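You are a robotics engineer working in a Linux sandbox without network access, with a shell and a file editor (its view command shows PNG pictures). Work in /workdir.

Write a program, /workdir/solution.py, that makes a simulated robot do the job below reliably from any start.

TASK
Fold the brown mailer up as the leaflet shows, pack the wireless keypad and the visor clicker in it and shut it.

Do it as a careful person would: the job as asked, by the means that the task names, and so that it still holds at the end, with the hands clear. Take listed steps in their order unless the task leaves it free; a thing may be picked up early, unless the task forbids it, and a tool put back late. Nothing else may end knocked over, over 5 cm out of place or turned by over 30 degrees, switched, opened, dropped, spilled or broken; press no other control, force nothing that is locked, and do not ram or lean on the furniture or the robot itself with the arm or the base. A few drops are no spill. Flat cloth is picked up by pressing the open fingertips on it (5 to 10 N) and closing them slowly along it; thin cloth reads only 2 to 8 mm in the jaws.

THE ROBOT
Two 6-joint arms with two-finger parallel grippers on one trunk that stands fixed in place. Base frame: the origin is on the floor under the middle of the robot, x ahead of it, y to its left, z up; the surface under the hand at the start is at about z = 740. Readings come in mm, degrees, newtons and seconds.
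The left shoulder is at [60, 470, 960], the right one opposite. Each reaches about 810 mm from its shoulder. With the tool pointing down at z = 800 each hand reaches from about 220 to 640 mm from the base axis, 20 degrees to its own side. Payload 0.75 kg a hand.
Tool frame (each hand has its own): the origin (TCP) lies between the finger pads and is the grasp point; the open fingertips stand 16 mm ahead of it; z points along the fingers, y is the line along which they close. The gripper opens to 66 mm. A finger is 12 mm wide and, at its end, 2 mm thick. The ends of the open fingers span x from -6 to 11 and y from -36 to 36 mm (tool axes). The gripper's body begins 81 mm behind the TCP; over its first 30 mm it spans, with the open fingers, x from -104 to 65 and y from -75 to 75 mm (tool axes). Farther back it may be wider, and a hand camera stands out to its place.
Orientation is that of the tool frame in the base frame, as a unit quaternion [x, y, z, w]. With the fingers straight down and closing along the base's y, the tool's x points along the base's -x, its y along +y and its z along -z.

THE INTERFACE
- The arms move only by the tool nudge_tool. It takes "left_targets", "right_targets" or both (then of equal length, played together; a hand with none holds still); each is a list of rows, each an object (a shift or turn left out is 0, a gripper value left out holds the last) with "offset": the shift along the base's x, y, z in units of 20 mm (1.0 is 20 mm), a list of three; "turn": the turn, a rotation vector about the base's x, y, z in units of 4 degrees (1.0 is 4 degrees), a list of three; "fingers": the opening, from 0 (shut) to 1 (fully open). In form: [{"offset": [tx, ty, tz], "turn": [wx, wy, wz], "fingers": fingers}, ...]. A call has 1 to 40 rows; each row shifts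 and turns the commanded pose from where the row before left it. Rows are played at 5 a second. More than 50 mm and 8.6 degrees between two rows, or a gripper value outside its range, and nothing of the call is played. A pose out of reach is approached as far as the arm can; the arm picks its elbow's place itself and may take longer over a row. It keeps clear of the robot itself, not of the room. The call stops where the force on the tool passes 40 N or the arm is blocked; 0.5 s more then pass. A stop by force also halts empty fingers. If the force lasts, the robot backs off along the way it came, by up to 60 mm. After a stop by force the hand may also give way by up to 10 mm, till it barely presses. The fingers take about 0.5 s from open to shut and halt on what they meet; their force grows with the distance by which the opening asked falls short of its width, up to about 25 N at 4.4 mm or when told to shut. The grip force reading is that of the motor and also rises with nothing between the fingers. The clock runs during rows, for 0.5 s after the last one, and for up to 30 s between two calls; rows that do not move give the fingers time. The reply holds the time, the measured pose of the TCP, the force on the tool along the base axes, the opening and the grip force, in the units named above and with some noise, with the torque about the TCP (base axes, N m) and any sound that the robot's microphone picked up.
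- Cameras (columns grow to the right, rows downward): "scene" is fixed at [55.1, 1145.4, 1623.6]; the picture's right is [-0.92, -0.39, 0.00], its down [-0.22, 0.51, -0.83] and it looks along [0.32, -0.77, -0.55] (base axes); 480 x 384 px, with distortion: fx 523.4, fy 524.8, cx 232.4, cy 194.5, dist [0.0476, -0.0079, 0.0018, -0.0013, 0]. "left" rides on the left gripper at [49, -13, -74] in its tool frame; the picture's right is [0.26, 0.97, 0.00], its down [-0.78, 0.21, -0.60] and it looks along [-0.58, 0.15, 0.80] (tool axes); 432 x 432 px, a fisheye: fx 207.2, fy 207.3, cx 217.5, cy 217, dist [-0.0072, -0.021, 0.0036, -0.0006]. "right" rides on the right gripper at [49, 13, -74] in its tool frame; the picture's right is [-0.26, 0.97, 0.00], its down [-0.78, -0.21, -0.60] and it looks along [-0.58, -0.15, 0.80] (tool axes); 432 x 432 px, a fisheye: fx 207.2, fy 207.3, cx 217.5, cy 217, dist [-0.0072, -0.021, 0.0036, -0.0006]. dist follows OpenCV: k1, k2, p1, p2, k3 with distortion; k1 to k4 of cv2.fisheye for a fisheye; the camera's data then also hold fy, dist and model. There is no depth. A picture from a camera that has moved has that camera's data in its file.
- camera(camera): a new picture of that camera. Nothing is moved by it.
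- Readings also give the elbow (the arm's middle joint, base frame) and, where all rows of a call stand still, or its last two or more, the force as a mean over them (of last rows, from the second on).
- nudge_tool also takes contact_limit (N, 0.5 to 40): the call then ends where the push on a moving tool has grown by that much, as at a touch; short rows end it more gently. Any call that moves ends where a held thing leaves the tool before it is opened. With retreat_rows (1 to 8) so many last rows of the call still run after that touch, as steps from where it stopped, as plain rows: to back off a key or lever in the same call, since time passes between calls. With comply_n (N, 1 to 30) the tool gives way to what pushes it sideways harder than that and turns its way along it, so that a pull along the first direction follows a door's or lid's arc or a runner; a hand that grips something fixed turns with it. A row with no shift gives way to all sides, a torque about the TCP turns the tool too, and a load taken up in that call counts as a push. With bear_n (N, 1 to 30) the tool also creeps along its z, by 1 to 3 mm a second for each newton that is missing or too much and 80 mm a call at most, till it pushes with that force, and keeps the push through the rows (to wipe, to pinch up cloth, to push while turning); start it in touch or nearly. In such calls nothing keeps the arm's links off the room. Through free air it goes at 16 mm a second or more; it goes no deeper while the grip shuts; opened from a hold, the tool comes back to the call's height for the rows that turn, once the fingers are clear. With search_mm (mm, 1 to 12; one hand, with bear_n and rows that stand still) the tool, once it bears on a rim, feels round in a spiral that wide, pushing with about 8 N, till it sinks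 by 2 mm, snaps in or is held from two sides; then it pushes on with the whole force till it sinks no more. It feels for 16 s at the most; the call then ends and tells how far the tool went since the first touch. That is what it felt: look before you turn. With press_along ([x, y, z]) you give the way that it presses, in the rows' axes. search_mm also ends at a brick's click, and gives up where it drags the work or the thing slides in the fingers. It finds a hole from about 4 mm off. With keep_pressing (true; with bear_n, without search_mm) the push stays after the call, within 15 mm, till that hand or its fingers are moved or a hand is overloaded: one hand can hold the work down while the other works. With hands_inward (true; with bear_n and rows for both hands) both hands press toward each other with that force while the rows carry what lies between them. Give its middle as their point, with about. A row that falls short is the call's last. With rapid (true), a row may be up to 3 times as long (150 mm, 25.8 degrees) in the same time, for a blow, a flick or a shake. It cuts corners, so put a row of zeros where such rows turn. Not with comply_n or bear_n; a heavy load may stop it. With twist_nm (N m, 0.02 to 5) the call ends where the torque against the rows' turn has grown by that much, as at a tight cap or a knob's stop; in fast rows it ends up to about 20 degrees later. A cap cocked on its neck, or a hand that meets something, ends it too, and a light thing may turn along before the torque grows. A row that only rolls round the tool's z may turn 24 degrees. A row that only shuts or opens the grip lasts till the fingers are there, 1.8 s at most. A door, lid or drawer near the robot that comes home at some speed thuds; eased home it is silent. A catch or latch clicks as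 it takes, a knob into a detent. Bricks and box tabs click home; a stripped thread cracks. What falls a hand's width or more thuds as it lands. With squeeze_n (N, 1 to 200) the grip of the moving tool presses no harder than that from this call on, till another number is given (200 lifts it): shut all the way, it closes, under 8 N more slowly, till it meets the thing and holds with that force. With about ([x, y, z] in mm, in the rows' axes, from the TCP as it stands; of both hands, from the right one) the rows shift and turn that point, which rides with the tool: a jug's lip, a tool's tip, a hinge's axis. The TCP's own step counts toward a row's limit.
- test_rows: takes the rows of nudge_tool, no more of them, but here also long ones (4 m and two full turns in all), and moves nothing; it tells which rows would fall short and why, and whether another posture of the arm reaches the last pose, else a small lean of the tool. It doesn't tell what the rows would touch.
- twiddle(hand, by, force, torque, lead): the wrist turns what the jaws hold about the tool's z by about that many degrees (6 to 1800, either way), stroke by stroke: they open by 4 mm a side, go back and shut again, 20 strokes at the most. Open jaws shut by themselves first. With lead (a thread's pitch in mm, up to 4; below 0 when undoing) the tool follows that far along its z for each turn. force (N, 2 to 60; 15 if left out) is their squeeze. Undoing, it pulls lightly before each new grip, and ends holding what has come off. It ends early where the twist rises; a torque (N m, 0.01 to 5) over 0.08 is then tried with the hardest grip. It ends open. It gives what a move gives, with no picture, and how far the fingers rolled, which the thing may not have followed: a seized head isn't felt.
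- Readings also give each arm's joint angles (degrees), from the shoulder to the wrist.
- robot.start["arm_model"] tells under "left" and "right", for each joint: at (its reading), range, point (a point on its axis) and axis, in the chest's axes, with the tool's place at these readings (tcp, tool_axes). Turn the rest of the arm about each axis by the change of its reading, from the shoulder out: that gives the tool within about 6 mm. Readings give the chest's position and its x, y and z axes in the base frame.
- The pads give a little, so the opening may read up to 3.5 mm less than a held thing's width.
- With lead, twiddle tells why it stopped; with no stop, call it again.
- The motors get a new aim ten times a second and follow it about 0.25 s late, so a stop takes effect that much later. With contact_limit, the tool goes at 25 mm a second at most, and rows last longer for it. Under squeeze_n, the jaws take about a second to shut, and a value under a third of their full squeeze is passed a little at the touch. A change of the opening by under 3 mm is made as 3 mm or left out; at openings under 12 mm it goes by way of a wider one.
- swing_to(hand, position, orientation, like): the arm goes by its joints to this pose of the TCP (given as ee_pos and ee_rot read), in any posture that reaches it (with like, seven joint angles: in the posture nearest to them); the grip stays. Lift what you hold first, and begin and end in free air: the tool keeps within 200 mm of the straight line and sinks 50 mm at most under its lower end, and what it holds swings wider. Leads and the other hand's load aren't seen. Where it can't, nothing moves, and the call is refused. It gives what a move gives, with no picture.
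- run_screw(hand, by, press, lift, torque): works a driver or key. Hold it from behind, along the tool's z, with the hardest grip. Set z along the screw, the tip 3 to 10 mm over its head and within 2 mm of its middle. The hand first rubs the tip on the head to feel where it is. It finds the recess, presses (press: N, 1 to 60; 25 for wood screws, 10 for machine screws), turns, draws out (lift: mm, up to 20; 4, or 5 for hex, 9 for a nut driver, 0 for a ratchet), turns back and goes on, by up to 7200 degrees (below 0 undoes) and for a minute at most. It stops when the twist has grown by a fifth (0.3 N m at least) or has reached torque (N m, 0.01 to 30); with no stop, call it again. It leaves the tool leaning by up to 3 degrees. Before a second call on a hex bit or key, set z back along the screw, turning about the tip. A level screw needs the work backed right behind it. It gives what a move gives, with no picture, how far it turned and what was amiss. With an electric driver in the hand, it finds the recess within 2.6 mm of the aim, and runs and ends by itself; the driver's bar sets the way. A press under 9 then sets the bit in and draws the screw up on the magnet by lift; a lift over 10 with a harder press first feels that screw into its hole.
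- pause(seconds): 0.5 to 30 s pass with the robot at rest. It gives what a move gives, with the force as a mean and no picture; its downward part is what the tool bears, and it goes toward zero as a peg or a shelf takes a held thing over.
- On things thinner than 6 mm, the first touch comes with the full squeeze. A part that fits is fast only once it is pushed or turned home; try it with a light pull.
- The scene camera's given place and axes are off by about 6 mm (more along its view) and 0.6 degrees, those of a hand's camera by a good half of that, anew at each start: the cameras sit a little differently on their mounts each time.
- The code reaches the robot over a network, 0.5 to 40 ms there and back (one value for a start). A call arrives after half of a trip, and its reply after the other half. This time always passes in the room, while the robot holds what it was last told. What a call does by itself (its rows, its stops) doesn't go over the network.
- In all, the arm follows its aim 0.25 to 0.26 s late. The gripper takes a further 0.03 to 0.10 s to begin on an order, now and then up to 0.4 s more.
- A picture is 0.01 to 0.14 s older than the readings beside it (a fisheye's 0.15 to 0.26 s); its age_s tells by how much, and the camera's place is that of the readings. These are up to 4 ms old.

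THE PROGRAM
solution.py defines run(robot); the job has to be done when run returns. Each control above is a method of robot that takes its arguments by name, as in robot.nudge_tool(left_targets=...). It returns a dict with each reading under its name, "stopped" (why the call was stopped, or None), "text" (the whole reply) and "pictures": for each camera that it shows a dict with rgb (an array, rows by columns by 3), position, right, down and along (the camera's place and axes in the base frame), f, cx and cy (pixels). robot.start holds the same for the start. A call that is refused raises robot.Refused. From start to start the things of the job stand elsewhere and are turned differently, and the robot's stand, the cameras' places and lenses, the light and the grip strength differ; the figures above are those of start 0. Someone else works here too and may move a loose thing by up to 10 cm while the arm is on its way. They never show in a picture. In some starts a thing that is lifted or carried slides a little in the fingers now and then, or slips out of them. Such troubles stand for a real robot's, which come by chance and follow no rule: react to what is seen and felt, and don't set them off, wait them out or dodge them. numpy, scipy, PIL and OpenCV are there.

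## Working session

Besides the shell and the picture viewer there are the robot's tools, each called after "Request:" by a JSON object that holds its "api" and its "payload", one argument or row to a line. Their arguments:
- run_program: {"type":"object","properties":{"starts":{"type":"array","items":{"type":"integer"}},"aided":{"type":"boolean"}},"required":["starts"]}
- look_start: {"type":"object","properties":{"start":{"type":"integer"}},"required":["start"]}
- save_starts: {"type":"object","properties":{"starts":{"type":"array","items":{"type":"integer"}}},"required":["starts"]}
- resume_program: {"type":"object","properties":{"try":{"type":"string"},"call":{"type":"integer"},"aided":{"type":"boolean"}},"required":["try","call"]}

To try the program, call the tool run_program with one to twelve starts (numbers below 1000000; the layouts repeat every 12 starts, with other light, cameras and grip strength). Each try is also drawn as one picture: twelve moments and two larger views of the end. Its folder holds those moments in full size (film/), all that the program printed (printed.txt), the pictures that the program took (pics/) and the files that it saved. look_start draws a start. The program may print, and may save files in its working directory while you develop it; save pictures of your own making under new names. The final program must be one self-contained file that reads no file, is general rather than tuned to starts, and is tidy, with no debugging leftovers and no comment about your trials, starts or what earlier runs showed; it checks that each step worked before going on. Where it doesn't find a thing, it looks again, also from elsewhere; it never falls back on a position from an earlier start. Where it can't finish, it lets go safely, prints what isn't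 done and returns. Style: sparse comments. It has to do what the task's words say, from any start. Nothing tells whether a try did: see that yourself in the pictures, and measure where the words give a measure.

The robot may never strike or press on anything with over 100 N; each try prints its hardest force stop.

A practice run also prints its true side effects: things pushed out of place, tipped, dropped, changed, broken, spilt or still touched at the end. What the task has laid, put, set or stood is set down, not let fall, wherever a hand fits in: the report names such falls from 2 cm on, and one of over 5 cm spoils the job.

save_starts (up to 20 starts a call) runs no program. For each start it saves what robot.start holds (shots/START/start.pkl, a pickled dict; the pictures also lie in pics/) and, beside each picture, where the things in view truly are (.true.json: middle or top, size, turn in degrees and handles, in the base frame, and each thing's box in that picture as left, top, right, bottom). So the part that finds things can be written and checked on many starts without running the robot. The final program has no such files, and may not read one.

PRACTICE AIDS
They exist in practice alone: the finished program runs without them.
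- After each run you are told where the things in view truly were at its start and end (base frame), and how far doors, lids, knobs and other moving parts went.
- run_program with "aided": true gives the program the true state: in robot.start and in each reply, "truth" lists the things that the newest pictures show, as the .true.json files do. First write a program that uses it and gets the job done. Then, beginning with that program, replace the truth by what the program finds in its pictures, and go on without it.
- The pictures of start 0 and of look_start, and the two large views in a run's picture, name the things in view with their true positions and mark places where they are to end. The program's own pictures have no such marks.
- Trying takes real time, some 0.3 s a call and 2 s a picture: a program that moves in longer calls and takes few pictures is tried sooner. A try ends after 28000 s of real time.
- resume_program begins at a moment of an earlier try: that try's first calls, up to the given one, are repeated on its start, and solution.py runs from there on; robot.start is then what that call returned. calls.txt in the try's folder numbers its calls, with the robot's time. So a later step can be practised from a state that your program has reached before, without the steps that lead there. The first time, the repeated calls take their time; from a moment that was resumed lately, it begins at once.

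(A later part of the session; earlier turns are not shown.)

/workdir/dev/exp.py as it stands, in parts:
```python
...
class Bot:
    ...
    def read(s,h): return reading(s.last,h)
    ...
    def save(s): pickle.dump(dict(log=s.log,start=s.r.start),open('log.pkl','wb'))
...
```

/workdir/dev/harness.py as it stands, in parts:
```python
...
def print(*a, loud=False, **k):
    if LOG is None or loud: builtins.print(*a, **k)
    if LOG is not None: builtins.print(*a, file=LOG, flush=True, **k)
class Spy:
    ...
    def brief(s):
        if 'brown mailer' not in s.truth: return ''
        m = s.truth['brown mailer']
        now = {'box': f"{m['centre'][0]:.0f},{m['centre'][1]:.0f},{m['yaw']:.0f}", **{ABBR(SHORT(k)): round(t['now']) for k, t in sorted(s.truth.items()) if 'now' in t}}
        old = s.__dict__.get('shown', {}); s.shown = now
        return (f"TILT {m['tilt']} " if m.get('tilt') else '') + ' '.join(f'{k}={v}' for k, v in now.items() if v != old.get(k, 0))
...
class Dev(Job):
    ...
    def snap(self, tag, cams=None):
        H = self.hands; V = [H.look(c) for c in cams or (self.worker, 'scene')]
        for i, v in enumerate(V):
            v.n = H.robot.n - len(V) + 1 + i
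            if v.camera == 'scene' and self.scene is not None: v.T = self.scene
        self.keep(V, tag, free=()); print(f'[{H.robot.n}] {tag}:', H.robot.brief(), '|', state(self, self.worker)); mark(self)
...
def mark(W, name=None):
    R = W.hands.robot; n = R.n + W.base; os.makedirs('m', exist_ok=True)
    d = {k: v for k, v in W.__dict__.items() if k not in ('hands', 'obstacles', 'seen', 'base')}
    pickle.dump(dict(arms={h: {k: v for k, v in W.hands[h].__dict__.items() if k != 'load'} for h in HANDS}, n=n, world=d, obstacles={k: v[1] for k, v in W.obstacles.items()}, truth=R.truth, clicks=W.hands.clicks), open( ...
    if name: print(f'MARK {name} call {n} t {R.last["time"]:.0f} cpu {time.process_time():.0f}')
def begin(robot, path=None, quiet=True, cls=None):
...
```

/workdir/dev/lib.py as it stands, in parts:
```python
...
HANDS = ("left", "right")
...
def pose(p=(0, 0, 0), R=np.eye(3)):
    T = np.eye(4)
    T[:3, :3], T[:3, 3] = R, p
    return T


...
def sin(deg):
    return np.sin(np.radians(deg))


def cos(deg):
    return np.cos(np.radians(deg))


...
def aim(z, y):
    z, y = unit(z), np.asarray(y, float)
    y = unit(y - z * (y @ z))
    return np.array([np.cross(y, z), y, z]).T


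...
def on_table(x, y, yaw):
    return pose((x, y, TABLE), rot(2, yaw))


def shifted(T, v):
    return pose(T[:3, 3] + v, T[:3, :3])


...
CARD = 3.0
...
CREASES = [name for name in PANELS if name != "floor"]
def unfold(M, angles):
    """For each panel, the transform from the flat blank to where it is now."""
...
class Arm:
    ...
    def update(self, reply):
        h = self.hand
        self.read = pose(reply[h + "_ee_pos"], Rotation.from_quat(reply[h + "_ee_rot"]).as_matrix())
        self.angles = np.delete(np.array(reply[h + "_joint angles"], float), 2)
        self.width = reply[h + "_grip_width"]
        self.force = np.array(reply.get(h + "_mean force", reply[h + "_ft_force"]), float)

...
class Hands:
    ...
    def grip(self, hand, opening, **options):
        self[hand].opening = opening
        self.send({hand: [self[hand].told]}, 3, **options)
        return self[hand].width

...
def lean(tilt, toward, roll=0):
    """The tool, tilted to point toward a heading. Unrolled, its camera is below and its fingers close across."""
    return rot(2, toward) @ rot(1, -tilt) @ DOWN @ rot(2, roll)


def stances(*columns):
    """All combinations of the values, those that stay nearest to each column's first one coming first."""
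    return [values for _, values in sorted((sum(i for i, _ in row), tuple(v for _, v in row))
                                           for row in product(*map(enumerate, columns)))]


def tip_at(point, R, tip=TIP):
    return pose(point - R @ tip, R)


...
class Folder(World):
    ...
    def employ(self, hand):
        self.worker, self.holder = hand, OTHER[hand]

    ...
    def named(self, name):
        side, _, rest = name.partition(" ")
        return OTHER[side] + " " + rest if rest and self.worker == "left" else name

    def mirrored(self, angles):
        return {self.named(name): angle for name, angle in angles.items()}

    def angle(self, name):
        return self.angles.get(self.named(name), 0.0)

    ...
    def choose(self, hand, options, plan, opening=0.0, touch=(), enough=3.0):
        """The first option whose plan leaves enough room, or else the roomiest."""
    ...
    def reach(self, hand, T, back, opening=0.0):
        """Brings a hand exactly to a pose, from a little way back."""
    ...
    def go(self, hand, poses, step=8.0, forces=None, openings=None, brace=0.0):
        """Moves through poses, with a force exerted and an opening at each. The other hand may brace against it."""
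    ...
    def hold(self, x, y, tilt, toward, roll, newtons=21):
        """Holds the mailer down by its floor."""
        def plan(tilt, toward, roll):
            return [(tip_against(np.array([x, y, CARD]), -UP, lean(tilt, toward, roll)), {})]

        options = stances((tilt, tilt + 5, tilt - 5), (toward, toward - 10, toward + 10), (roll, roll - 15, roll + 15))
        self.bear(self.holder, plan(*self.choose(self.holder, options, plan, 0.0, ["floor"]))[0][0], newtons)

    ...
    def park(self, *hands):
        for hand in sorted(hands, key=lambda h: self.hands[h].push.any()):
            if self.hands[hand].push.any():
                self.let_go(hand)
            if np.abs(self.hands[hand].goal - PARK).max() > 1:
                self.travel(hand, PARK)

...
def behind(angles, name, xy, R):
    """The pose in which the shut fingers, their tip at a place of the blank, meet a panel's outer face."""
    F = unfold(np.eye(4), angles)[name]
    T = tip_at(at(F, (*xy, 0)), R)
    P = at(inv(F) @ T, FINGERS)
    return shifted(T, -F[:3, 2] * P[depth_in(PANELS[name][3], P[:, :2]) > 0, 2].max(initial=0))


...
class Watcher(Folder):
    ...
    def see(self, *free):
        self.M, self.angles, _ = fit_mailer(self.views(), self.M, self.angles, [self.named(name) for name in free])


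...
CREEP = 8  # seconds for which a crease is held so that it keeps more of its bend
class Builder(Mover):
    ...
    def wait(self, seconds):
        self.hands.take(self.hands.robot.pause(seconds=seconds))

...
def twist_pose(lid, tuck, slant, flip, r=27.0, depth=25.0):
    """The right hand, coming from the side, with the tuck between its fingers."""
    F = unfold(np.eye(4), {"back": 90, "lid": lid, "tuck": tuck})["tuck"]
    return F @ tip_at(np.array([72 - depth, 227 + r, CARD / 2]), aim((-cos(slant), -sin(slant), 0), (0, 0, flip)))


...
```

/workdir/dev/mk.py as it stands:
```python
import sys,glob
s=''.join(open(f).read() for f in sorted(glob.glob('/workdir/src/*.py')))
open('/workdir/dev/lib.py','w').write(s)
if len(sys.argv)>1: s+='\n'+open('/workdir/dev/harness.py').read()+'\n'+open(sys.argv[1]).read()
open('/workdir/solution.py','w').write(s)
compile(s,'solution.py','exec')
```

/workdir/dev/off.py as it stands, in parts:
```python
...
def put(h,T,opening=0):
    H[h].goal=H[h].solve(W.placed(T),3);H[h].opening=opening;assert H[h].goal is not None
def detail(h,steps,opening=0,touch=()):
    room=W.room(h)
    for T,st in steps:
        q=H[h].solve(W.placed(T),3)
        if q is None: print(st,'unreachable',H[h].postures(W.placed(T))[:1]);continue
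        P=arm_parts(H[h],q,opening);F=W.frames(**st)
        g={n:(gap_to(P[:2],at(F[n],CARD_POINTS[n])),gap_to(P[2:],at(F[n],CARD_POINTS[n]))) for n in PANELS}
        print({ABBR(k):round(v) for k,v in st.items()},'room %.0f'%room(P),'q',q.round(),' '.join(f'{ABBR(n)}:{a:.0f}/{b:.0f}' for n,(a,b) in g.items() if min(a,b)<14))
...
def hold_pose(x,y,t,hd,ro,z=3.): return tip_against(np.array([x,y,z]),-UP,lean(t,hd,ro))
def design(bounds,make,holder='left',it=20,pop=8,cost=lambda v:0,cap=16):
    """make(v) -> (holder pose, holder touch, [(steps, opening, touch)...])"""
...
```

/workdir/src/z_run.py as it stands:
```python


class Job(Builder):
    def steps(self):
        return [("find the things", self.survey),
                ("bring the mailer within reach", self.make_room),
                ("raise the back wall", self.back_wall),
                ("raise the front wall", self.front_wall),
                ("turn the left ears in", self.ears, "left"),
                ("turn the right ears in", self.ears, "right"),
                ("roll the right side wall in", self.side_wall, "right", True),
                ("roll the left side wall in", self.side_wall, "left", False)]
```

```bash
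cd /workdir && cat src/k_move.py src/i_find.py
```

```text
# ------------------------------------------- moving the blank and the items

SPOT = np.array([388.0, -22.0, -91.0])  # where both arms reach all of the blank's flaps
OUTLINE = RIM_POINT[::3]
SLIDE_POINTS = (125, 0), (70, -10), (112, 85), (100, 178), (40, 175)
BARE_SPOT = {"clicker": -11.0, "keypad": 42.0}  # where, along its top, an item has no keys
BACK_HOOK = (104, HALF_Y, 0), (0, 1, 0), 58, 44, (0, -90)
FRONT_HOOK = (-22, -HALF_Y, 0), (0, -1, 0), 61, 58, (0, -90)
SIDE_HOOK = (153, 0, 0), (1, 0, 0), 62, 50, (0, 90)


def low_hand_points():
    """Where the hands come close to the table while they fold."""
    poses = [fork_pose(0, 66, x, 44) for x in (150, 110, 72)]
    poses += [hook_pose(crease, way, stance, 0, length + 12) for crease, way, length, _, stance in (BACK_HOOK, FRONT_HOOK, SIDE_HOOK)]
    P = np.vstack([surface(hand_parts(T, 66)) for T in poses])
    P = P[P[:, 2] < 27] * (1, 1, 0)
    return np.vstack([P, P[np.abs(P[:, 1]) < 50] * (-1, 1, 1)])


def outward(hand, point, tilt, swivel=0.0, roll=0.0):
    """The tool, leaning away from its shoulder."""
    return lean(tilt, heading(point - shoulder(hand)) + swivel * SIDE[hand], roll * SIDE[hand])


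def grip_pose(name, flip, pitch, cant=0.0, along=0.0, depth=11.0):
    """The tool across an item's width, in the item's frame."""
    R = rot(1, cant) @ rot(2, 90 + flip) @ DOWN @ rot(1, pitch)
    return tip_at(rot(2, flip) @ (0, along, ITEMS[name][0][2] - depth), R)


class Mover(Watcher):
    """Making room to work."""

    def on_top(self, points):
        return depth_in(self.table, points[..., :2])

    def work_spot(self):
        """The place near the ideal one that is best for the leaflet and the table's edges."""
        leaflet = self.obstacles["leaflet"][1]
        elbowroom = np.array([(x, 135, 110) for x in range(-330, 331, 30)])
        crease, way, length, top, stance = BACK_HOOK
        farthest = hook_pose(crease, way, stance, top, length + 7)

        def cost(shift):
            M = on_table(*(SPOT + shift))
            card, hands = LEAFLET.gap(leaflet, at(M, OUTLINE)), LEAFLET.gap(leaflet, at(M, elbowroom))
            walls = self.on_top(at(M, [(-84, 0, 0), (84, 0, 0), (0, -40, 0)])).min()
            fork = self.on_top(at(M, (150, 100, 0)))
            q = self.hands["right"].solve(M @ farthest)
            elbow = 0 if q is None else q[2]
            short = np.maximum([(20 - card) / 4, (10 - hands) / 18, (45 - walls) / 15, (30 - fork) / 15, (36 - elbow) / 5], 0)
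            return (short ** 2).sum() + (np.divide(shift, (13, 28, 2.5)) ** 2).sum()

        return on_table(*(SPOT + min(product(range(-18, 15, 4), range(-24, 43, 6), (-4, -2, 0, 2)), key=cost)))

    def slide_path(self, target):
        """Places of the blank on its way to a target, clear of the leaflet and well on the table."""
        leaflet, ts = self.obstacles["leaflet"][1], np.linspace(0, 1, 17)

        def path(bulge):
            return [shifted(between(self.M, target, t), sin(180 * t) * bulge) for t in ts]

        def cost(bulge):
            places = path(bulge)[1:-1]
            gap = min(LEAFLET.gap(leaflet, at(M, OUTLINE)) for M in places)
            support = min(self.on_top(at(M, (0, 30, 0))) for M in places)
            return norm(bulge) + 8 * max(15 - gap, 0) + 3 * max(60 - support, 0)

        return path(min((rot(2, a) @ (r, 0, 0) for r in (0, 20, 40, 70) for a in range(0, 360, 45)), key=cost))

    def slide(self, path):
        """Drags the flat blank with a fingertip of each hand."""
        H, places, offers = self.hands, path[::4], {}
        self.employ("right")
        for h in HANDS:
            room, offers[h] = self.room(h, []), []
            for xy, tilt, swivel, roll in stances(SLIDE_POINTS, (20, 33, 45), (0, 35), (0, 30, -30)):
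                point = np.array([SIDE[h] * xy[0], xy[1], CARD])
                R = outward(h, at(places[2], point), tilt, swivel, roll)
                poses = [tip_against(at(M, point), -UP, R) for M in places]
                if min(self.on_top(at(M, point)) for M in places) > 15 and all(H[h].solve(T, 5) is not None for T in poses):
                    parts = [arm_parts(H[h], H[h].solve(T), 0) for T in poses]
                    if min(map(room, parts)) > 8 and abs(R[2, 1]) < 0.5:
                        offers[h].append((point, R, parts))
        for pair in stances(*[range(len(offers[h])) for h in HANDS]):
            (a, _, left), (b, _, right) = grips = [offers[h][i] for h, i in zip(HANDS, pair)]
            if norm(a - b) > 160 and all(gap_between(A, B) > 20 for A, B in zip(left, right)):
                break
        else:
            raise Trouble("the hands cannot slide the mailer")
        print('slide', a, b, pair)  # DEV
        for h, (point, R, _) in zip(HANDS, grips):
            self.bear(h, self.planned(tip_against(at(self.M, point), -UP, R)), 15)
        start = {h: H[h].target for h in HANDS}
        steps = [between(A, B, t) for A, B in zip(path, path[1:]) for t in (0.5, 1)]
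        tips = {h: np.array([at(M @ inv(self.M) @ start[h], TIP) for M in [self.M] + steps]) for h in HANDS}
        H.run({h: H.joint_path(h, [tip_at(tip, start[h][:3, :3]) for tip in tips[h][1:]]) for h in HANDS}, 2,
              {h: 6 * unit(np.diff(tips[h], axis=0)) - 15 * UP for h in HANDS})
        print('  slid', [at(H[h].T, TIP) - tips[h][-1] for h in HANDS])  # DEV
        self.M = path[-1]
        for h in HANDS:
            self.let_go(h)
        self.park(*HANDS)

    def make_room(self):
        """Brings the blank to where it can be folded, setting aside what lies in the way."""
        target = self.work_spot()
        print('spot', target[:2, 3], round(heading(target[:, 0]), 1))  # DEV
        for tries in range(8):
            self.see_blank()
            miss = inv(target) @ self.M
            there = max(norm(miss[:2, 3]) / 7, abs(heading(miss[:, 0])) / 2) < max(1, tries / 2.5)
            path = [self.M] if there else self.slide_path(target)
            if not self.clear(path):
                if there:
                    return
                self.slide(path)
        raise Trouble("the mailer cannot be brought within reach")

    def clear(self, path):
        """Sets aside the items that the blank or the hands would meet. Returns whether there were any."""
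        busy = np.vstack([card_points(unfold(M, {}))[::2] for M in path] + [at(path[-1], low_hand_points())])
        busy[:, 2], views, moved = TABLE + 5, [self.hands.look(h) for h in HANDS], False
        for name in ITEMS:
            place = find_item(name, views, self.whereabouts(name)[:2, 3])
            if place is not None:
                self.note(name, place)
            if BLOCKS[name].gap(self.whereabouts(name), busy) < 9:
                self.set_aside(name, busy)
                moved = True
        return moved

    def grips(self, name, place, hand, shapes):
        """The ways in which a hand can take an item that lies at a place."""
        arm, room, card = self.hands[hand], self.room(hand), card_points(self.frames())
        for shape in shapes:
            T = place @ grip_pose(name, *shape)
            q, above = arm.solve(T, 5), arm.solve(shifted(T, 65 * UP), 4)
            if q is not None and above is not None and q[2] > 20:
                parts = arm_parts(arm, q, 66)
                if min(room(parts), gap_to(parts[2:], card), gap_to(parts[:2], card)) > 3:
                    yield shape

    def pick(self, name, hands, shapes):
        """Lifts an item off the table. Returns the hand and the shape of its grip."""
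        H, width = self.hands, ITEMS[name][0][0]
        for _ in range(8):
            place = self.whereabouts(name)
            del self.obstacles[name]
            hand, shape = next(((h, shape) for h in hands for shape in self.grips(name, place, h, shapes)), (None, None))
            self.obstacles[name] = BLOCKS[name], place
            if hand is None:
                self.draw_near(name, hands[0])
                continue
            H.grip(hand, 66.0)
            self.travel(hand, H[hand].solve(shifted(place @ grip_pose(name, *shape), 65 * UP)))
            H.settle(hand, 3.0, 2)
            self.note(name, find_item(name, [H.look(hand)], place[:2, 3]))
            now = self.obstacles.get(name, (None, None))[1]
            if now is None or norm((now - place)[:2, 3]) > 12 or abs(heading((inv(place) @ now)[:, 0])) > 8:
                continue
            T = now @ grip_pose(name, *shape)
            H.move(hand, shifted(T, 22 * UP))
            H.settle(hand, 1.5, 3)
            H.move(hand, T, 6)
            H.settle(hand, 1.5, 2)
            H.grip(hand, 0.0)
            H.move(hand, shifted(T, 12 * UP), 6)
            if abs(H[hand].width + 1.5 - width) < 4.5:
                H[hand].load = [(self.obstacles.pop(name)[0], inv(grip_pose(name, shape[0], shape[1], 0, *shape[3:])))]
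                return hand, shape
            H.move(hand, T, 6)
            H.grip(hand, 66.0)
            H.move(hand, shifted(T, 50 * UP))
        raise Trouble(f"the {name} cannot be picked up")

    def carry(self, hand, name, T):
        """Takes a held item to a pose of the tool. Returns whether it is still held."""
        H = self.hands
        H.move(hand, shifted(H[hand].target, 25 * UP), 8)
        self.travel(hand, H.joint_path(hand, [T])[0])
        if H.grip(hand, 0.0) < ITEMS[name][0][0] - 8:
            H[hand].load = []
        return bool(H[hand].load)

    def set_aside(self, name, busy):
        H, start = self.hands, self.whereabouts(name)
        nearest = min(HANDS, key=lambda h: norm(start[:3, 3] - shoulder(h)))
        hand, shape = self.pick(name, [nearest], stances((0, 180), (0, 12, -12, 24, -24), (0, 8, -8)))
        block, others = BLOCKS[name], surface(list(self.obstacles.values()))
        busy, spots = np.vstack([busy, card_points(self.frames())]), []
        for x, y, yaw in product(range(230, 680, 12), range(-500, 600, 12), range(0, 180, 30)):
            place = on_table(x, y, yaw)
            if norm(place[:2, 3] - shoulder(hand)[:2]) < 560 and self.on_top(place[:3, 3]) > 32:
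                gap = min(block.gap(place, busy[norm(busy - place[:3, 3], axis=1) < 95]), block.gap(place, others) - 10)
                if gap > 9:
                    overhang = max(-self.on_top(at(place, block.points)).min(), -20)
                    spots.append((norm(place[:2, 3] - start[:2, 3]) - 9 * gap + 5 * overhang, (x, y, yaw)))
        shapes = [(flip, shape[1], 0) for flip in (0, 180)]
        spot, shape = next(((spot, shape) for _, spot in sorted(spots) for shape in self.bare_grips(name, on_table(*spot), hand, shapes)),
                           (None, shape))
        T = H[hand].target if spot is None else on_table(*spot) @ grip_pose(name, *shape)
        print('aside', name, spot, shape)  # DEV
        if spot is None or self.carry(hand, name, shifted(T, 30 * UP)):
            H.move(hand, shifted(T, 5 * UP), 6)
            H.touch(hand)
            self.release(hand, 66.0)
            H.move(hand, shifted(T, 50 * UP))
            self.note(name, spot)
        self.park(hand)

    def bare_grips(self, name, place, hand, shapes):
        load, self.hands[hand].load = self.hands[hand].load, []
        found = list(self.grips(name, place, hand, shapes))
        self.hands[hand].load = load
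        return found

    def release(self, hand, opening):
        self.hands.press(hand, 0)
        self.hands.grip(hand, opening)
        self.hands[hand].load = []

    def draw_near(self, name, hand):
        """Drags an item by its top to where a hand can take it."""
        H, place, block = self.hands, self.whereabouts(name), BLOCKS[name]
        point, start = at(place, (0, BARE_SPOT[name], block.high[2])), place[:3, 3]
        del self.obstacles[name]
        things = np.vstack([surface(list(self.obstacles.values())), card_points(self.frames())])
        shapes = stances((0, 180), (0, 12, -12))
        for r, way in product(range(40, 260, 20), range(0, 360, 15)):
            step = rot(2, way) @ (r, 0, 0)
            if (self.on_top(start + step) > 45 and all(block.gap(shifted(place, t * step), things) > 12 for t in (0.3, 0.6, 1))
                    and all(any(self.grips(name, shifted(place, t * step) @ pose(R=rot(2, a)), hand, shapes)) for t, a in ((0.8, 0), (1, 15), (1, -15)))):
                break
        else:
            raise Trouble(f"the {name} is out of reach")

        def plan(*stance):
            return [(self.planned(tip_against(point + t * step, -UP, outward(hand, point, *stance))), {}) for t in (0, 0.5, 1)]

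        first, _, last = plan(*self.choose(hand, stances((30, 42, 54, 62), (0, 25, -25), (0, 25, -25)), plan, enough=12))
        print('draw', name, step)  # DEV
        self.bear(hand, first[0], 5)
        H.move(hand, shifted(H[hand].target, step), 8)
        self.let_go(hand)
        self.obstacles[name] = block, shifted(place, step)


# ------------------------------------------------ finding things on the table

CELL = 4.0
GRID_X, GRID_Y = np.arange(40, 1100, CELL), np.arange(-720, 900, CELL)
GRID = np.stack(np.meshgrid(GRID_X, GRID_Y, [TABLE], indexing="ij"), -1)[:, :, 0]
LEAFLET = Solid((0, -210, 210, -97, 97), (265, -210, 210, -3, 3), step=20.0)
ROUND_LEAFLET = Solid((0, -218, 218, -105, 105), (273, -218, 218, -9, 9), step=20.0)

# Size, and the print on the top face as patches of (x, y, width, length, grey).
ITEMS = {"clicker": ((40, 72, 17), [(0, 0, 39, 71, 0.25), (0, 21.5, 27, 12.5, 0.9), (0, 5, 27, 12.5, 0.9), (0, -23, 26, 4, 0.55)]),
         "keypad": ((46, 114, 18), [(0, 0, 46, 114, 1.0), (0, -39, 35, 12, 0.42)]
                    + [(x, y, 10, 11, 0.48) for x in (-12.5, 0, 12.5) for y in (26.5, 11.5, -3.5, -18.5)])}


def from_above(view, layer, points, dark=0.36):
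    """A layer of a picture at points in the room, and where the picture shows them."""
    pixels = view.project(points)
    steep = unit(view.T[:3, 3] - points)[..., 2] > 0.3
    return view.sample(layer, pixels), view.inside(pixels, 6) & steep & (view.sample(view.light, pixels) > dark * view.white)


def patch(x, y, radius, cell, z=0.0):
    steps = np.arange(-radius, radius + 0.1, cell)
    return np.stack(np.meshgrid(x + steps, y + steps, [TABLE + z], indexing="ij"), -1)[:, :, 0]


def correlate(image, kernel):
    return cv2.filter2D(image.astype(np.float32), -1, kernel.astype(np.float32), borderType=cv2.BORDER_CONSTANT)


def middle_value(layers, seen):
    """The median over the pictures that show each point, and how many do."""
    count = np.sum(seen, 0)
    ranked = np.sort(np.where(seen, layers, 1e6), 0)
    low, high = [np.take_along_axis(ranked, np.maximum(k, 0)[None], 0)[0] for k in ((count - 1) // 2, count // 2)]
    return (low + high) / 2 * (count > 0), count


def guess_blank(view):
    """The place at which the flat blank best covers what is brown in a picture."""
    warm, seen = from_above(view, view.warm, GRID[::2, ::2])
    brown = np.where(seen, np.clip((warm - np.percentile(warm[seen], 30)) / 0.06 - 1, -1, 1), 0)
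    best = (-np.inf, None)
    for yaw in range(-180, 180, 5):
        shape = np.zeros((81, 81), np.uint8)
        for _, _, _, outline in PANELS.values():
            cv2.fillConvexPoly(shape, (outline @ rot(2, yaw)[:2, :2].T / (2 * CELL) + 40.5)[:, ::-1].astype(int), 1)
        kernel = 1.7 * shape - 0.7 * cv2.dilate(shape, np.ones((7, 7)))
        score = correlate(brown, kernel) * (norm(GRID[::2, ::2, :2], axis=2) < 650)
        i, j = np.unravel_index(score.argmax(), score.shape)
        best = max(best, (score[i, j] / np.abs(kernel).sum(), (GRID_X[2 * i], GRID_Y[2 * j], yaw)))
    return best


def off_blank(M, points):
    """How far points lie outside the flat blank."""
    xy = at(inv(M), points)[..., :2]
    return -np.max([depth_in(outline, xy) for _, _, _, outline in PANELS.values()], 0)


def find_table(views, M):
    """The outline of the table top, and the place of the leaflet that takes a bite out of it."""
    away, tints, seens = off_blank(M, GRID), [], []
    for view in views:
        tint, seen = from_above(view, np.log(view.smooth + 5) @ np.float32([1, -1.5, 0.5]), GRID)
        ring = seen & (away > 12) & (away < 60)
        if ring.sum() > 200:
            tints.append(tint - np.median(tint[ring]))
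            seens.append(seen)
    tint, count = middle_value(tints, seens)
    free = cv2.morphologyEx(((np.abs(tint) < 0.026) & (count > 0)).astype(np.uint8), cv2.MORPH_OPEN, np.ones((5, 5)))
    labels = cv2.connectedComponents(free)[1]
    free = np.isin(labels, labels[(away < 30) & (labels > 0)])
    corners = GRID[free][:, :2]
    outline = corners[ConvexHull(corners).vertices]
    free |= away < 10
    bite = ~free & (depth_in(outline, GRID[..., :2]) > 12)
    best, window = (-np.inf, None), patch(0, 0, 260, CELL)
    for yaw in np.arange(-180, 0, 1.5):
        out = (np.abs(window @ rot(2, yaw))[..., :2] - LEAFLET.high[:2]).max(-1)
        score = correlate(bite, out < 0) + correlate(free, np.where(out < 0, -1.0, out < 20))
        i, j = np.unravel_index(score.argmax(), score.shape)
        best = max(best, (score[i, j], (GRID_X[i], GRID_Y[j], yaw)))
    return outline, on_table(*best[1])


def printed(name, xy, blur):
    """The grey of an item's top face, and of the table round it."""
    grey = np.full(xy.shape[:-1], 0.6)
    for x, y, w, h, tone in ITEMS[name][1]:
        share = np.clip(0.5 - (np.abs(xy - (x, y)) - (w / 2, h / 2)) / (2 * blur), 0, 1).prod(-1)
        grey += share * (tone - grey)
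    return grey


def likeness(name, view, place, cell=1.5):
    """How well a picture shows an item's top face at a place (x, y, yaw, height)."""
    w, h, _ = ITEMS[name][0]
    P = np.stack(np.meshgrid(np.arange(-w / 2, w / 2 + 0.1, cell), np.arange(-h / 2, h / 2 + 0.1, cell), [place[3]]), -1)[:, :, 0]
    light, seen = from_above(view, view.light, at(on_table(*place[:3]), P), 0)
    return np.corrcoef(light.ravel(), printed(name, P[..., :2], 1.8).ravel())[0, 1] if seen.all() and light.std() > 1 else 0.0


def seek_item(name, views, points):
    """The best matches for an item, either way round, in a grid of points at the height of its top."""
    cell, (w, h, _) = points[1, 0, 0] - points[0, 0, 0], ITEMS[name][0]
    layers, seens = zip(*[from_above(view, view.light / view.white, points, 0.12) for view in views])
    light, count = middle_value(layers, seens)
    found, window = [], patch(0, 0, 72, cell)
    for yaw in range(-180, 180, 8):
        xy = (window @ rot(2, yaw))[..., :2]
        mask = (np.abs(xy) < (w / 2 + 6, h / 2 + 6)).all(-1)
        kernel = printed(name, xy, cell)
        kernel = unit(((kernel - kernel[mask].mean()) * mask).ravel()).reshape(mask.shape)
        spread = correlate(light ** 2, mask) - correlate(light, mask) ** 2 / mask.sum()
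        score = correlate(light, kernel) / np.sqrt(np.abs(spread) + 1e-3 * mask.sum()) * (count > 0)
        i, j = np.unravel_index(score.argmax(), score.shape)
        found.append((score[i, j], (*points[i, j, :2], yaw)))
    best = max(found)[1]
    return best, max(f for f in found if abs(wrap(f[1][2] - best[2])) > 90)[1]


def find_item(name, views, around=None, radius=150):
    """An item's place (x, y, yaw) on the table, or None."""
    z, fits = ITEMS[name][0][2], []
    for first in seek_item(name, views, GRID + z * UP if around is None else patch(*around[:2], radius, 2.5, z)):
        scores = np.array([likeness(name, view, (*first, z), 3) for view in views])
        best = [views[k] for k in np.argsort(-scores)[:3] if scores[k] >= min(0.8 * scores.max(), scores.max())]
        fits.append(minimize(lambda x: -np.mean([likeness(name, view, (*x, z)) for view in best]), first, method="Nelder-Mead",
                             options={"initial_simplex": first + 3 * np.tri(4, 3, -1), "xatol": 0.2, "fatol": 0.002}))
    fit = min(fits, key=lambda fit: fit.fun)
    print('item', name, fit.x, [float(round(-f.fun, 2)) for f in fits])  # DEV
    return fit.x if -fit.fun > 0.72 else None
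```

```bash
cd /workdir && ls runs | tail -15 && ls runs/055_start12 runs/055_start12/film runs/055_start12/m | head -90 && tail -20 runs/055_start12/log.txt && ls runs/055_start12/pics | tail
```

```text
054_start0
054_start1
054_start7
055_start12
055_start13
055_start14
055_start15
055_start16
055_start17
055_start18
055_start19
055_start20
055_start21
055_start22
055_start23
runs/055_start12:
calls.txt
film
film.png
log.txt
m
pics
printed.txt
sees.pkl
solution.py

runs/055_start12/film:
00_0s.png
01_91s.png
02_230s.png
03_340s.png
04_527s.png
05_723s.png
06_812s.png
07_880s.png
08_1034s.png
09_1044s.png
10_1053s.png
11_1096s.png

runs/055_start12/m:
176.pkl
190.pkl
207.pkl
221.pkl
240.pkl
243.pkl
259.pkl
275.pkl
290.pkl
310.pkl
328.pkl
340.pkl
353.pkl
364.pkl
384.pkl
398.pkl
412.pkl
428.pkl
443.pkl
461.pkl
483.pkl
487.pkl
490.pkl
493.pkl
497.pkl
500.pkl
506.pkl
509.pkl
514.pkl
538.pkl
553.pkl
573.pkl
592.pkl
608.pkl
627.pkl
650.pkl
654.pkl
657.pkl
661.pkl
665.pkl
668.pkl
674.pkl
677.pkl
682.pkl
711.pkl
72.pkl
[573] lift: box=399,-28,-92 Linner=13 Ltop=-2  
  hook z 1.3 in -2.8 up -6.7 6.0 
[592] lift: box=399,-28,-93 Linner=14 Ltop=0  
[608] curl_side: Lbe=86 Lfe=85 Linner=18 Louter=48 Ltop=1  
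[627] side_wall: box=401,-29,-94 front=89 Linner=-2 Louter=50 Ltop=28 | unseen ['left outer', 'back', 'front'] 
[650] u2: Lbe=90 Lfe=90 Linner=20 Louter=90 Ltop=84 Rtop=94 | l tip [ 66.4 -14.3  50.1] aim [64.8 -8.  47.5] F [ 7.  -6.   1.3] w 55.6
[654] u3: box=402,-29,-94 Ltop=99 | l tip [ 66.5 -12.5  40.7] aim [63.5 -8.  36.2] F [ 8.7 -5.4  4.1] w 47.8
[657] u5: box=402,-30,-94 Linner=43 Ltop=100 | l tip [ 73.4 -12.7  31.7] aim [72.2 -8.  25. ] F [ 7.1 -5.6  3.5] w 37.7
  [658] ODD stopped in row 6 (left hand): the held thing left the tool; the commanded pose is now the measured one
[661] close: box=407,-31,-97 Linner=67 Ltop=94 | l tip [80.5 -3.1 32.5] aim [80.3 -3.6 32.3] F [-3.4  3.1  1.8] w 21.3
  [662] ODD stopped in row 5 (left hand): the held thing left the tool; the commanded pose is now the measured one
[665] close: box=407,-36,-95 front=87 Linner=108 Ltop=72 Rtop=93 | l tip [80.5 -4.9 34.2] aim [80.7 -4.6 34.2] F [-0.  -0.1 -0.7] w 8.6
[668] seat:  | l tip [80.5 -4.9 34.3] aim [80.7 -4.6 34.2] F [ 0.1 -0.6  1.1] w 8.6
  [671] ODD heard: click, click
[674] S10 N20: box=407,-35,-95 front=89 Linner=97 Ltop=84 | l tip [82.  -9.2 18.9] aim [80.5 -4.7 34. ] F [-10.6   6.4  12.5] w 9.4
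[677] seat:  | l tip [81.4 -9.5 18.6] aim [82.  -9.2 18.9] F [-6.5  3.8  5.3] w 9.1
[682] side_wall: back=89 Linner=96  
[711] side_wall: box=406,-35,-95 front=90 Linner=85 Ltop=95 | unseen ['back', 'front'] 
MARK 7 call 711 t 1096 cpu 47
done, t 1096 cpu 47 stops 3
712_right.json
712_right.png
713_scene.json
713_scene.png
740_left.json
740_left.png
741_right.json
741_right.png
742_scene.json
742_scene.png
```

```bash
cd /workdir && tail -8 runs/055_start12/calls.txt && python3 -c "
from PIL import Image
a=[Image.open('runs/055_start12/pics/'+n).convert('RGB') for n in ('740_left.png','741_right.png','742_scene.png')]
W=sum(i.width for i in a);o=Image.new('RGB',(W,432));x=0
for i in a:o.paste(i,(x,0));x+=i.width
o=o.resize((int(W*1.4),int(432*1.4)));o.save('v/a.png')"
```

```text
704 1087.8 s nudge_tool
705 1090.4 s nudge_tool
706 1091.5 s nudge_tool
707 1092.8 s nudge_tool
708 1095.5 s nudge_tool
709 1095.6 s camera
710 1095.6 s camera
711 1095.6 s camera
```

View /workdir/v/a.png

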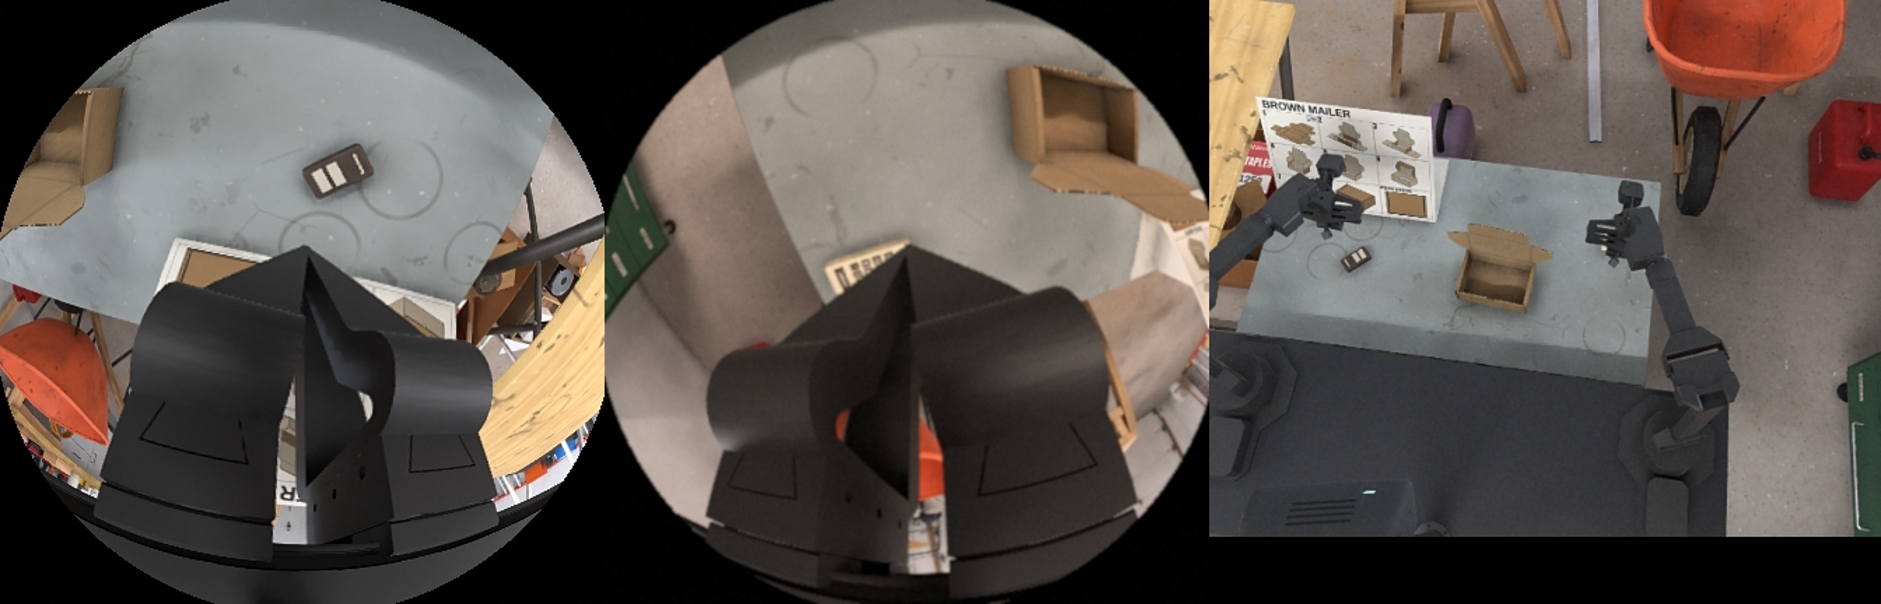

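```bash
cd /workdir && python3 dev/mk.py && cat > dev/t12.py <<'E'
exec(open('/workdir/dev/off.py').read())
W.M=on_table(390,-25,-92);t=time.time()
BOX={n:90. for n in CREASES if not any(k in n for k in ('lid','wing','tuck'))};W.angles=dict(BOX,tuck=62)
def wp(a,ti,hd,ro): return behind({"back":90,"right wing":a},"right wing",(118,166),lean(ti,hd,ro))
def wing(v):
    x,y,ti,hd,ro,t0,h0,r0,t1,h1=v
    return hold_pose(x,y,ti,hd,ro),['floor'],[([(wp(a,t0+(t1-t0)*a/158,h0+(h1-h0)*a/158,r0),{'right wing':a}) for a in (0,50,100,130,158)],0,['right wing'])]
stap=lambda v:30*max(0,abs(lean(*v[2:5])[2,1])-.5)
design([(-25,25),(-25,5),(5,40),(-20,100),(60,300),(35,85),(150,215),(-100,100),(35,85),(110,190)],wing,it=16,pop=5,cost=stap);print(time.time()-t)
E
timeout 500 python3 dev/t12.py
```

```text
best [-12.  -8.  13.  58. 151.  81. 200.  56.  77. 155.] 11.4
{'Rwing': 0} room 30 q [  58.   52.   67.   -7.   50. -123.] floor:1/30 front:8/21
{'Rwing': 158} room 30 q [  58.   52.   67.   -7.   50. -123.] floor:1/30 front:8/21
{'Rwing': 0} room 30 q [ 15.  50.  87.  82.  85. -81.] Rwing:1/30
{'Rwing': 50} room 30 q [ 19.  40. 110.  98.  74. -93.] Rwing:3/30
{'Rwing': 100} room 19 q [  28.   36.  120.  122.   64. -103.] Rwing:3/30
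{'Rwing': 130} room 16 q [  34.   35.  122.  137.   60. -108.] Rwing:3/30
{'Rwing': 158} room 13 q [  39.   35.  121.  151.   55. -112.] Rwing:3/30
18.58480143547058
```

```bash
cd /workdir && cat > dev/t12.py <<'E'
exec(open('/workdir/dev/off.py').read())
W.M=on_table(390,-25,-92);t=time.time()
BOX={n:90. for n in CREASES if not any(k in n for k in ('lid','wing','tuck'))};W.angles=dict(BOX,tuck=62)
def wp(a,ti,hd,ro): return behind({"back":90,"right wing":a},"right wing",(118,166),lean(ti,hd,ro))
def wing(v):
    t0,h0,r0,t1,h1=v
    return hold_pose(-13,-8,12,68,160),['floor'],[([(wp(a,t0+(t1-t0)*a/158,h0+(h1-h0)*a/158,r0),{'right wing':a}) for a in (0,50,100,130,158)],0,['right wing'])]
for hi in (55,65):
  design([(35,hi),(150,215),(-100,100),(35,hi),(110,190)],wing,it=12,pop=5);print(time.time()-t)
W.angles=dict(BOX)
put('left',hold_pose(-13,-8,12,68,160))
for s in (20,30,40):
  detail('right',[(twist_pose(0,a,s,-1),{'tuck':a}) for a in (0,60,120)],3)
E
timeout 500 python3 dev/t12.py
```

```text
best [ 46. 184.  19.  48. 156.] 10.9
{'Rwing': 0} room 30 q [  59.   53.   65.   -9.   53. -120.] floor:2/30 front:8/20
{'Rwing': 158} room 30 q [  59.   53.   65.   -9.   53. -120.] floor:2/30 front:8/20
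{'Rwing': 0} room 30 q [ 23.  30.  99.  60.  50. -91.] Rwing:1/30
{'Rwing': 50} room 30 q [ 29.  23. 112.  72.  38. -93.] Rwing:3/30
{'Rwing': 100} room 21 q [ 36.  21. 115.  83.  27. -92.] Rwing:3/30
{'Rwing': 130} room 15 q [ 39.  23. 113.  87.  21. -89.] Rwing:2/30
{'Rwing': 158} room 12 q [ 41.  25. 110.  89.  17. -86.] lid:8/29 tuck:8/15 Rwing:3/30
7.656799793243408
best [ 46. 205. -11.  54. 149.] 10.9
{'Rwing': 0} room 30 q [  59.   53.   65.   -9.   53. -120.] floor:2/30 front:8/20
{'Rwing': 158} room 30 q [  59.   53.   65.   -9.   53. -120.] floor:2/30 front:8/20
{'Rwing': 0} room 30 q [  22.   38.   84.   51.   69. -126.] Rwing:1/30
{'Rwing': 50} room 30 q [  26.   27.  106.   67.   50. -127.] Rwing:2/30
{'Rwing': 100} room 20 q [  34.   23.  116.   91.   32. -132.] Rwing:2/30
{'Rwing': 130} room 13 q [  40.   23.  117.  111.   23. -141.] Rwing:2/30
{'Rwing': 158} room 13 q [  44.   24.  115.  139.   16. -158.] tuck:10/19 Rwing:2/30
15.189481496810913
{'tuck': 0} room 30 q [ 27.  27. 102.  91.  55.  56.] tuck:1/30
{'tuck': 60} room 30 q [ 34.  25. 120. 133.  54. -36.] tuck:1/30
{'tuck': 120} room 24 q [  34.   42.  117.  144.   83. -106.] lid:13/30 tuck:1/30 Rwing:7/11
{'tuck': 0} room 30 q [29. 25. 98. 76. 50. 71.] tuck:1/30
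{'tuck': 60} room 30 q [ 39.  20. 123. 147.  43. -44.] tuck:1/30
{'tuck': 120} room 19 q [  39.   44.  119.  158.   89. -110.] tuck:1/30
{'tuck': 0} room 30 q [31. 24. 93. 59. 48. 88.] tuck:1/30
{'tuck': 60} room 30 q [ 45.  17. 124. 167.  33. -58.] tuck:1/30
{'tuck': 120} unreachable [array([  44.6,   46.9,  119. ,  173. ,   94.8, -112.1])]
```

```bash
cd /workdir && cat > src/m_shut.py <<'E'


# ------------------------------------------- the wings, the tuck and the lid

def twist_pose(lid, tuck, slant, r=27.0, depth=25.0):
    """The right hand, coming from the side, with the tuck between its fingers."""
    F = unfold(np.eye(4), {"back": 90, "lid": lid, "tuck": tuck})["tuck"]
    return F @ tip_at(np.array([72 - depth, 227 + r, CARD / 2]), aim((-cos(slant), -sin(slant), 0), (0, 0, -1)))


class Shutter(Builder):
    """Steps six and seven of the leaflet."""

    def hold_box(self, hand):
        self.park(*HANDS)
        self.employ(hand)
        self.hold(-13, -8, 12, 68, 160, 19)

    def tuck(self):
        H, hand, top = self.hands, self.worker, 120
        self.see("lid", "tuck")
        lid, first = self.angle("lid"), self.angle("tuck")
        slant, = self.choose(hand, stances((25, 18, 32, 10)), lambda s: [(twist_pose(0, a, s), {"tuck": a}) for a in (first, 60, top)], 3.0, ["tuck"])
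        T = twist_pose(lid, first, slant)
        self.reach(hand, T @ pose((0, 0, -42)), (15, 0, 0), 40.0)
        self.go(hand, [T])
        print('  tuck grip', H.grip(hand, 0.0))  # DEV
        self.go(hand, [twist_pose(lid * (1 - t), first + t * (top - first), slant) for t in np.linspace(0.1, 1, 14)])
        self.snap('twisted')  # DEV
        self.wait(CREEP)
        self.go(hand, [twist_pose(0, a, slant) for a in np.linspace(top, 68, 7)])
        H.grip(hand, 30.0)
        self.go(hand, [twist_pose(0, 68, slant) @ pose((0, 0, -55))])
        self.angles.update(lid=0.0, tuck=64.0)
        self.see("lid", "tuck")

    def wing(self):
        hand, name, top = self.worker, "right wing", 158
        now, first = self.mirrored(self.angles), self.angle(name)

        def push(angle, *change):
            R = lean(*np.add((75, 200 - 48 * angle / top, 56), change))
            return behind({**now, name: angle}, name, (118, 166), R)

        def face(angle):
            return unfold(np.eye(4), {**now, name: angle})[name][:3, 2]

        change = self.choose(hand, stances((0, -10, 8), (0, -10, 10), (0, -30, 30)),
                             lambda *c: [(push(a, *c), {name: a}) for a in (first, 50, 100, top)], 0.0, [name], 1.0)
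        self.reach(hand, shifted(push(first, *change), -9 * face(first)), np.array([30, 0, 0]) - 3 * face(first))
        angles = np.linspace(first, top, 20)
        for part in (angles[:7], angles[7:13], angles[13:]):
            self.go(hand, [push(a, *change) for a in part], 8, [face(a) * min(a / 15, 4) for a in part])
            self.snap('wing')  # DEV
        self.wait(CREEP)
        self.go(hand, [push(a, *change) for a in np.linspace(top, 70, 9)] + [shifted(push(70, *change), (30, 0, 0))])
        self.angles[self.named(name)] = 90.0
        self.see(name, "lid")
E
sed -i 's/class Job(Builder)/class Job(Shutter)/' src/z_run.py
cat > dev/e10.py <<'E'
def run(robot):
    R,H,W=begin(robot,'/workdir/runs/055_start12/m/711.pkl',quiet=False)
    print(R.brief()); W.snap('start'); print({k:v for k,v in R.truth['lid'].items()})
    W.hold_box('right'); mark(W,'held')
    # can the lid lean back?
    Rr=lean(50,110,0); P=lambda y: tip_at(np.array([35.,y,150]),Rr)
    try:
        W.reach('right',P(45),(0,-10,10))
        W.go('right',[P(70)],4); W.snap('lid back 15')
        W.go('right',[P(85)],4); W.snap('lid back 30')
        W.go('right',[P(40)],6); W.snap('released')
    except Trouble as e: print('no lid test',e)
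    W.park('right')
    W.tuck(); mark(W,'tuck')
    W.wing(); mark(W,'rwing')
    W.hold_box('left'); W.see()
    W.wing(); W.park(*HANDS); W.see(); mark(W,'wings')
E
python3 dev/mk.py dev/e10.py && cat > dev/t12.py <<'E'
exec(open('/workdir/dev/off.py').read())
W.M=on_table(406,-35,-95);t=time.time()
BOX={n:90. for n in CREASES if not any(k in n for k in ('lid','wing','tuck'))};W.angles=dict(BOX)
put('left',hold_pose(-13,-8,12,68,160))
for s in ((50,110,0),(60,150,0),(55,140,0)):
  detail('right',[(tip_at(np.array([45.,y,150]),lean(*s)),{}) for y in (45,85)],0)
E
timeout 100 python3 dev/t12.py
```

```text
{} room -7 q [ 56.  23. 104. -72.  32.  98.] lid:7/30 tuck:14/30
{} room 3 q [ 52.  26.  98. -69.  29.  92.] lid:-8/30 tuck:-10/16 Rwing:3/30
{} room 24 q [  40.   20.  117.  140.   21. -150.] lid:8/30 tuck:9/30 Rwing:12/30
{} room 30 q [  36.   24.  110.  126.   21. -138.] lid:-9/30 tuck:-9/25 Rwing:-9/15
{} unreachable [array([  44.9,   19.1,  114.8,  179.6,    8.9, -179.7])]
{} unreachable [array([  40.5,   22.9,  108.2,  148.4,    7. , -151.2])]
```

```bash
cd /workdir && sed -i 's/Rr=lean(50,110,0); P=lambda y: tip_at(np.array(\[35.,y,150\]),Rr)/Rr=lean(68,148,0); P=lambda y: tip_at(np.array([50.,y,150]),Rr)/' dev/e10.py && python3 dev/mk.py dev/e10.py && grep -n "Rr=" solution.py
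```

```text
1922:    Rr=lean(68,148,0); P=lambda y: tip_at(np.array([50.,y,150]),Rr)
```

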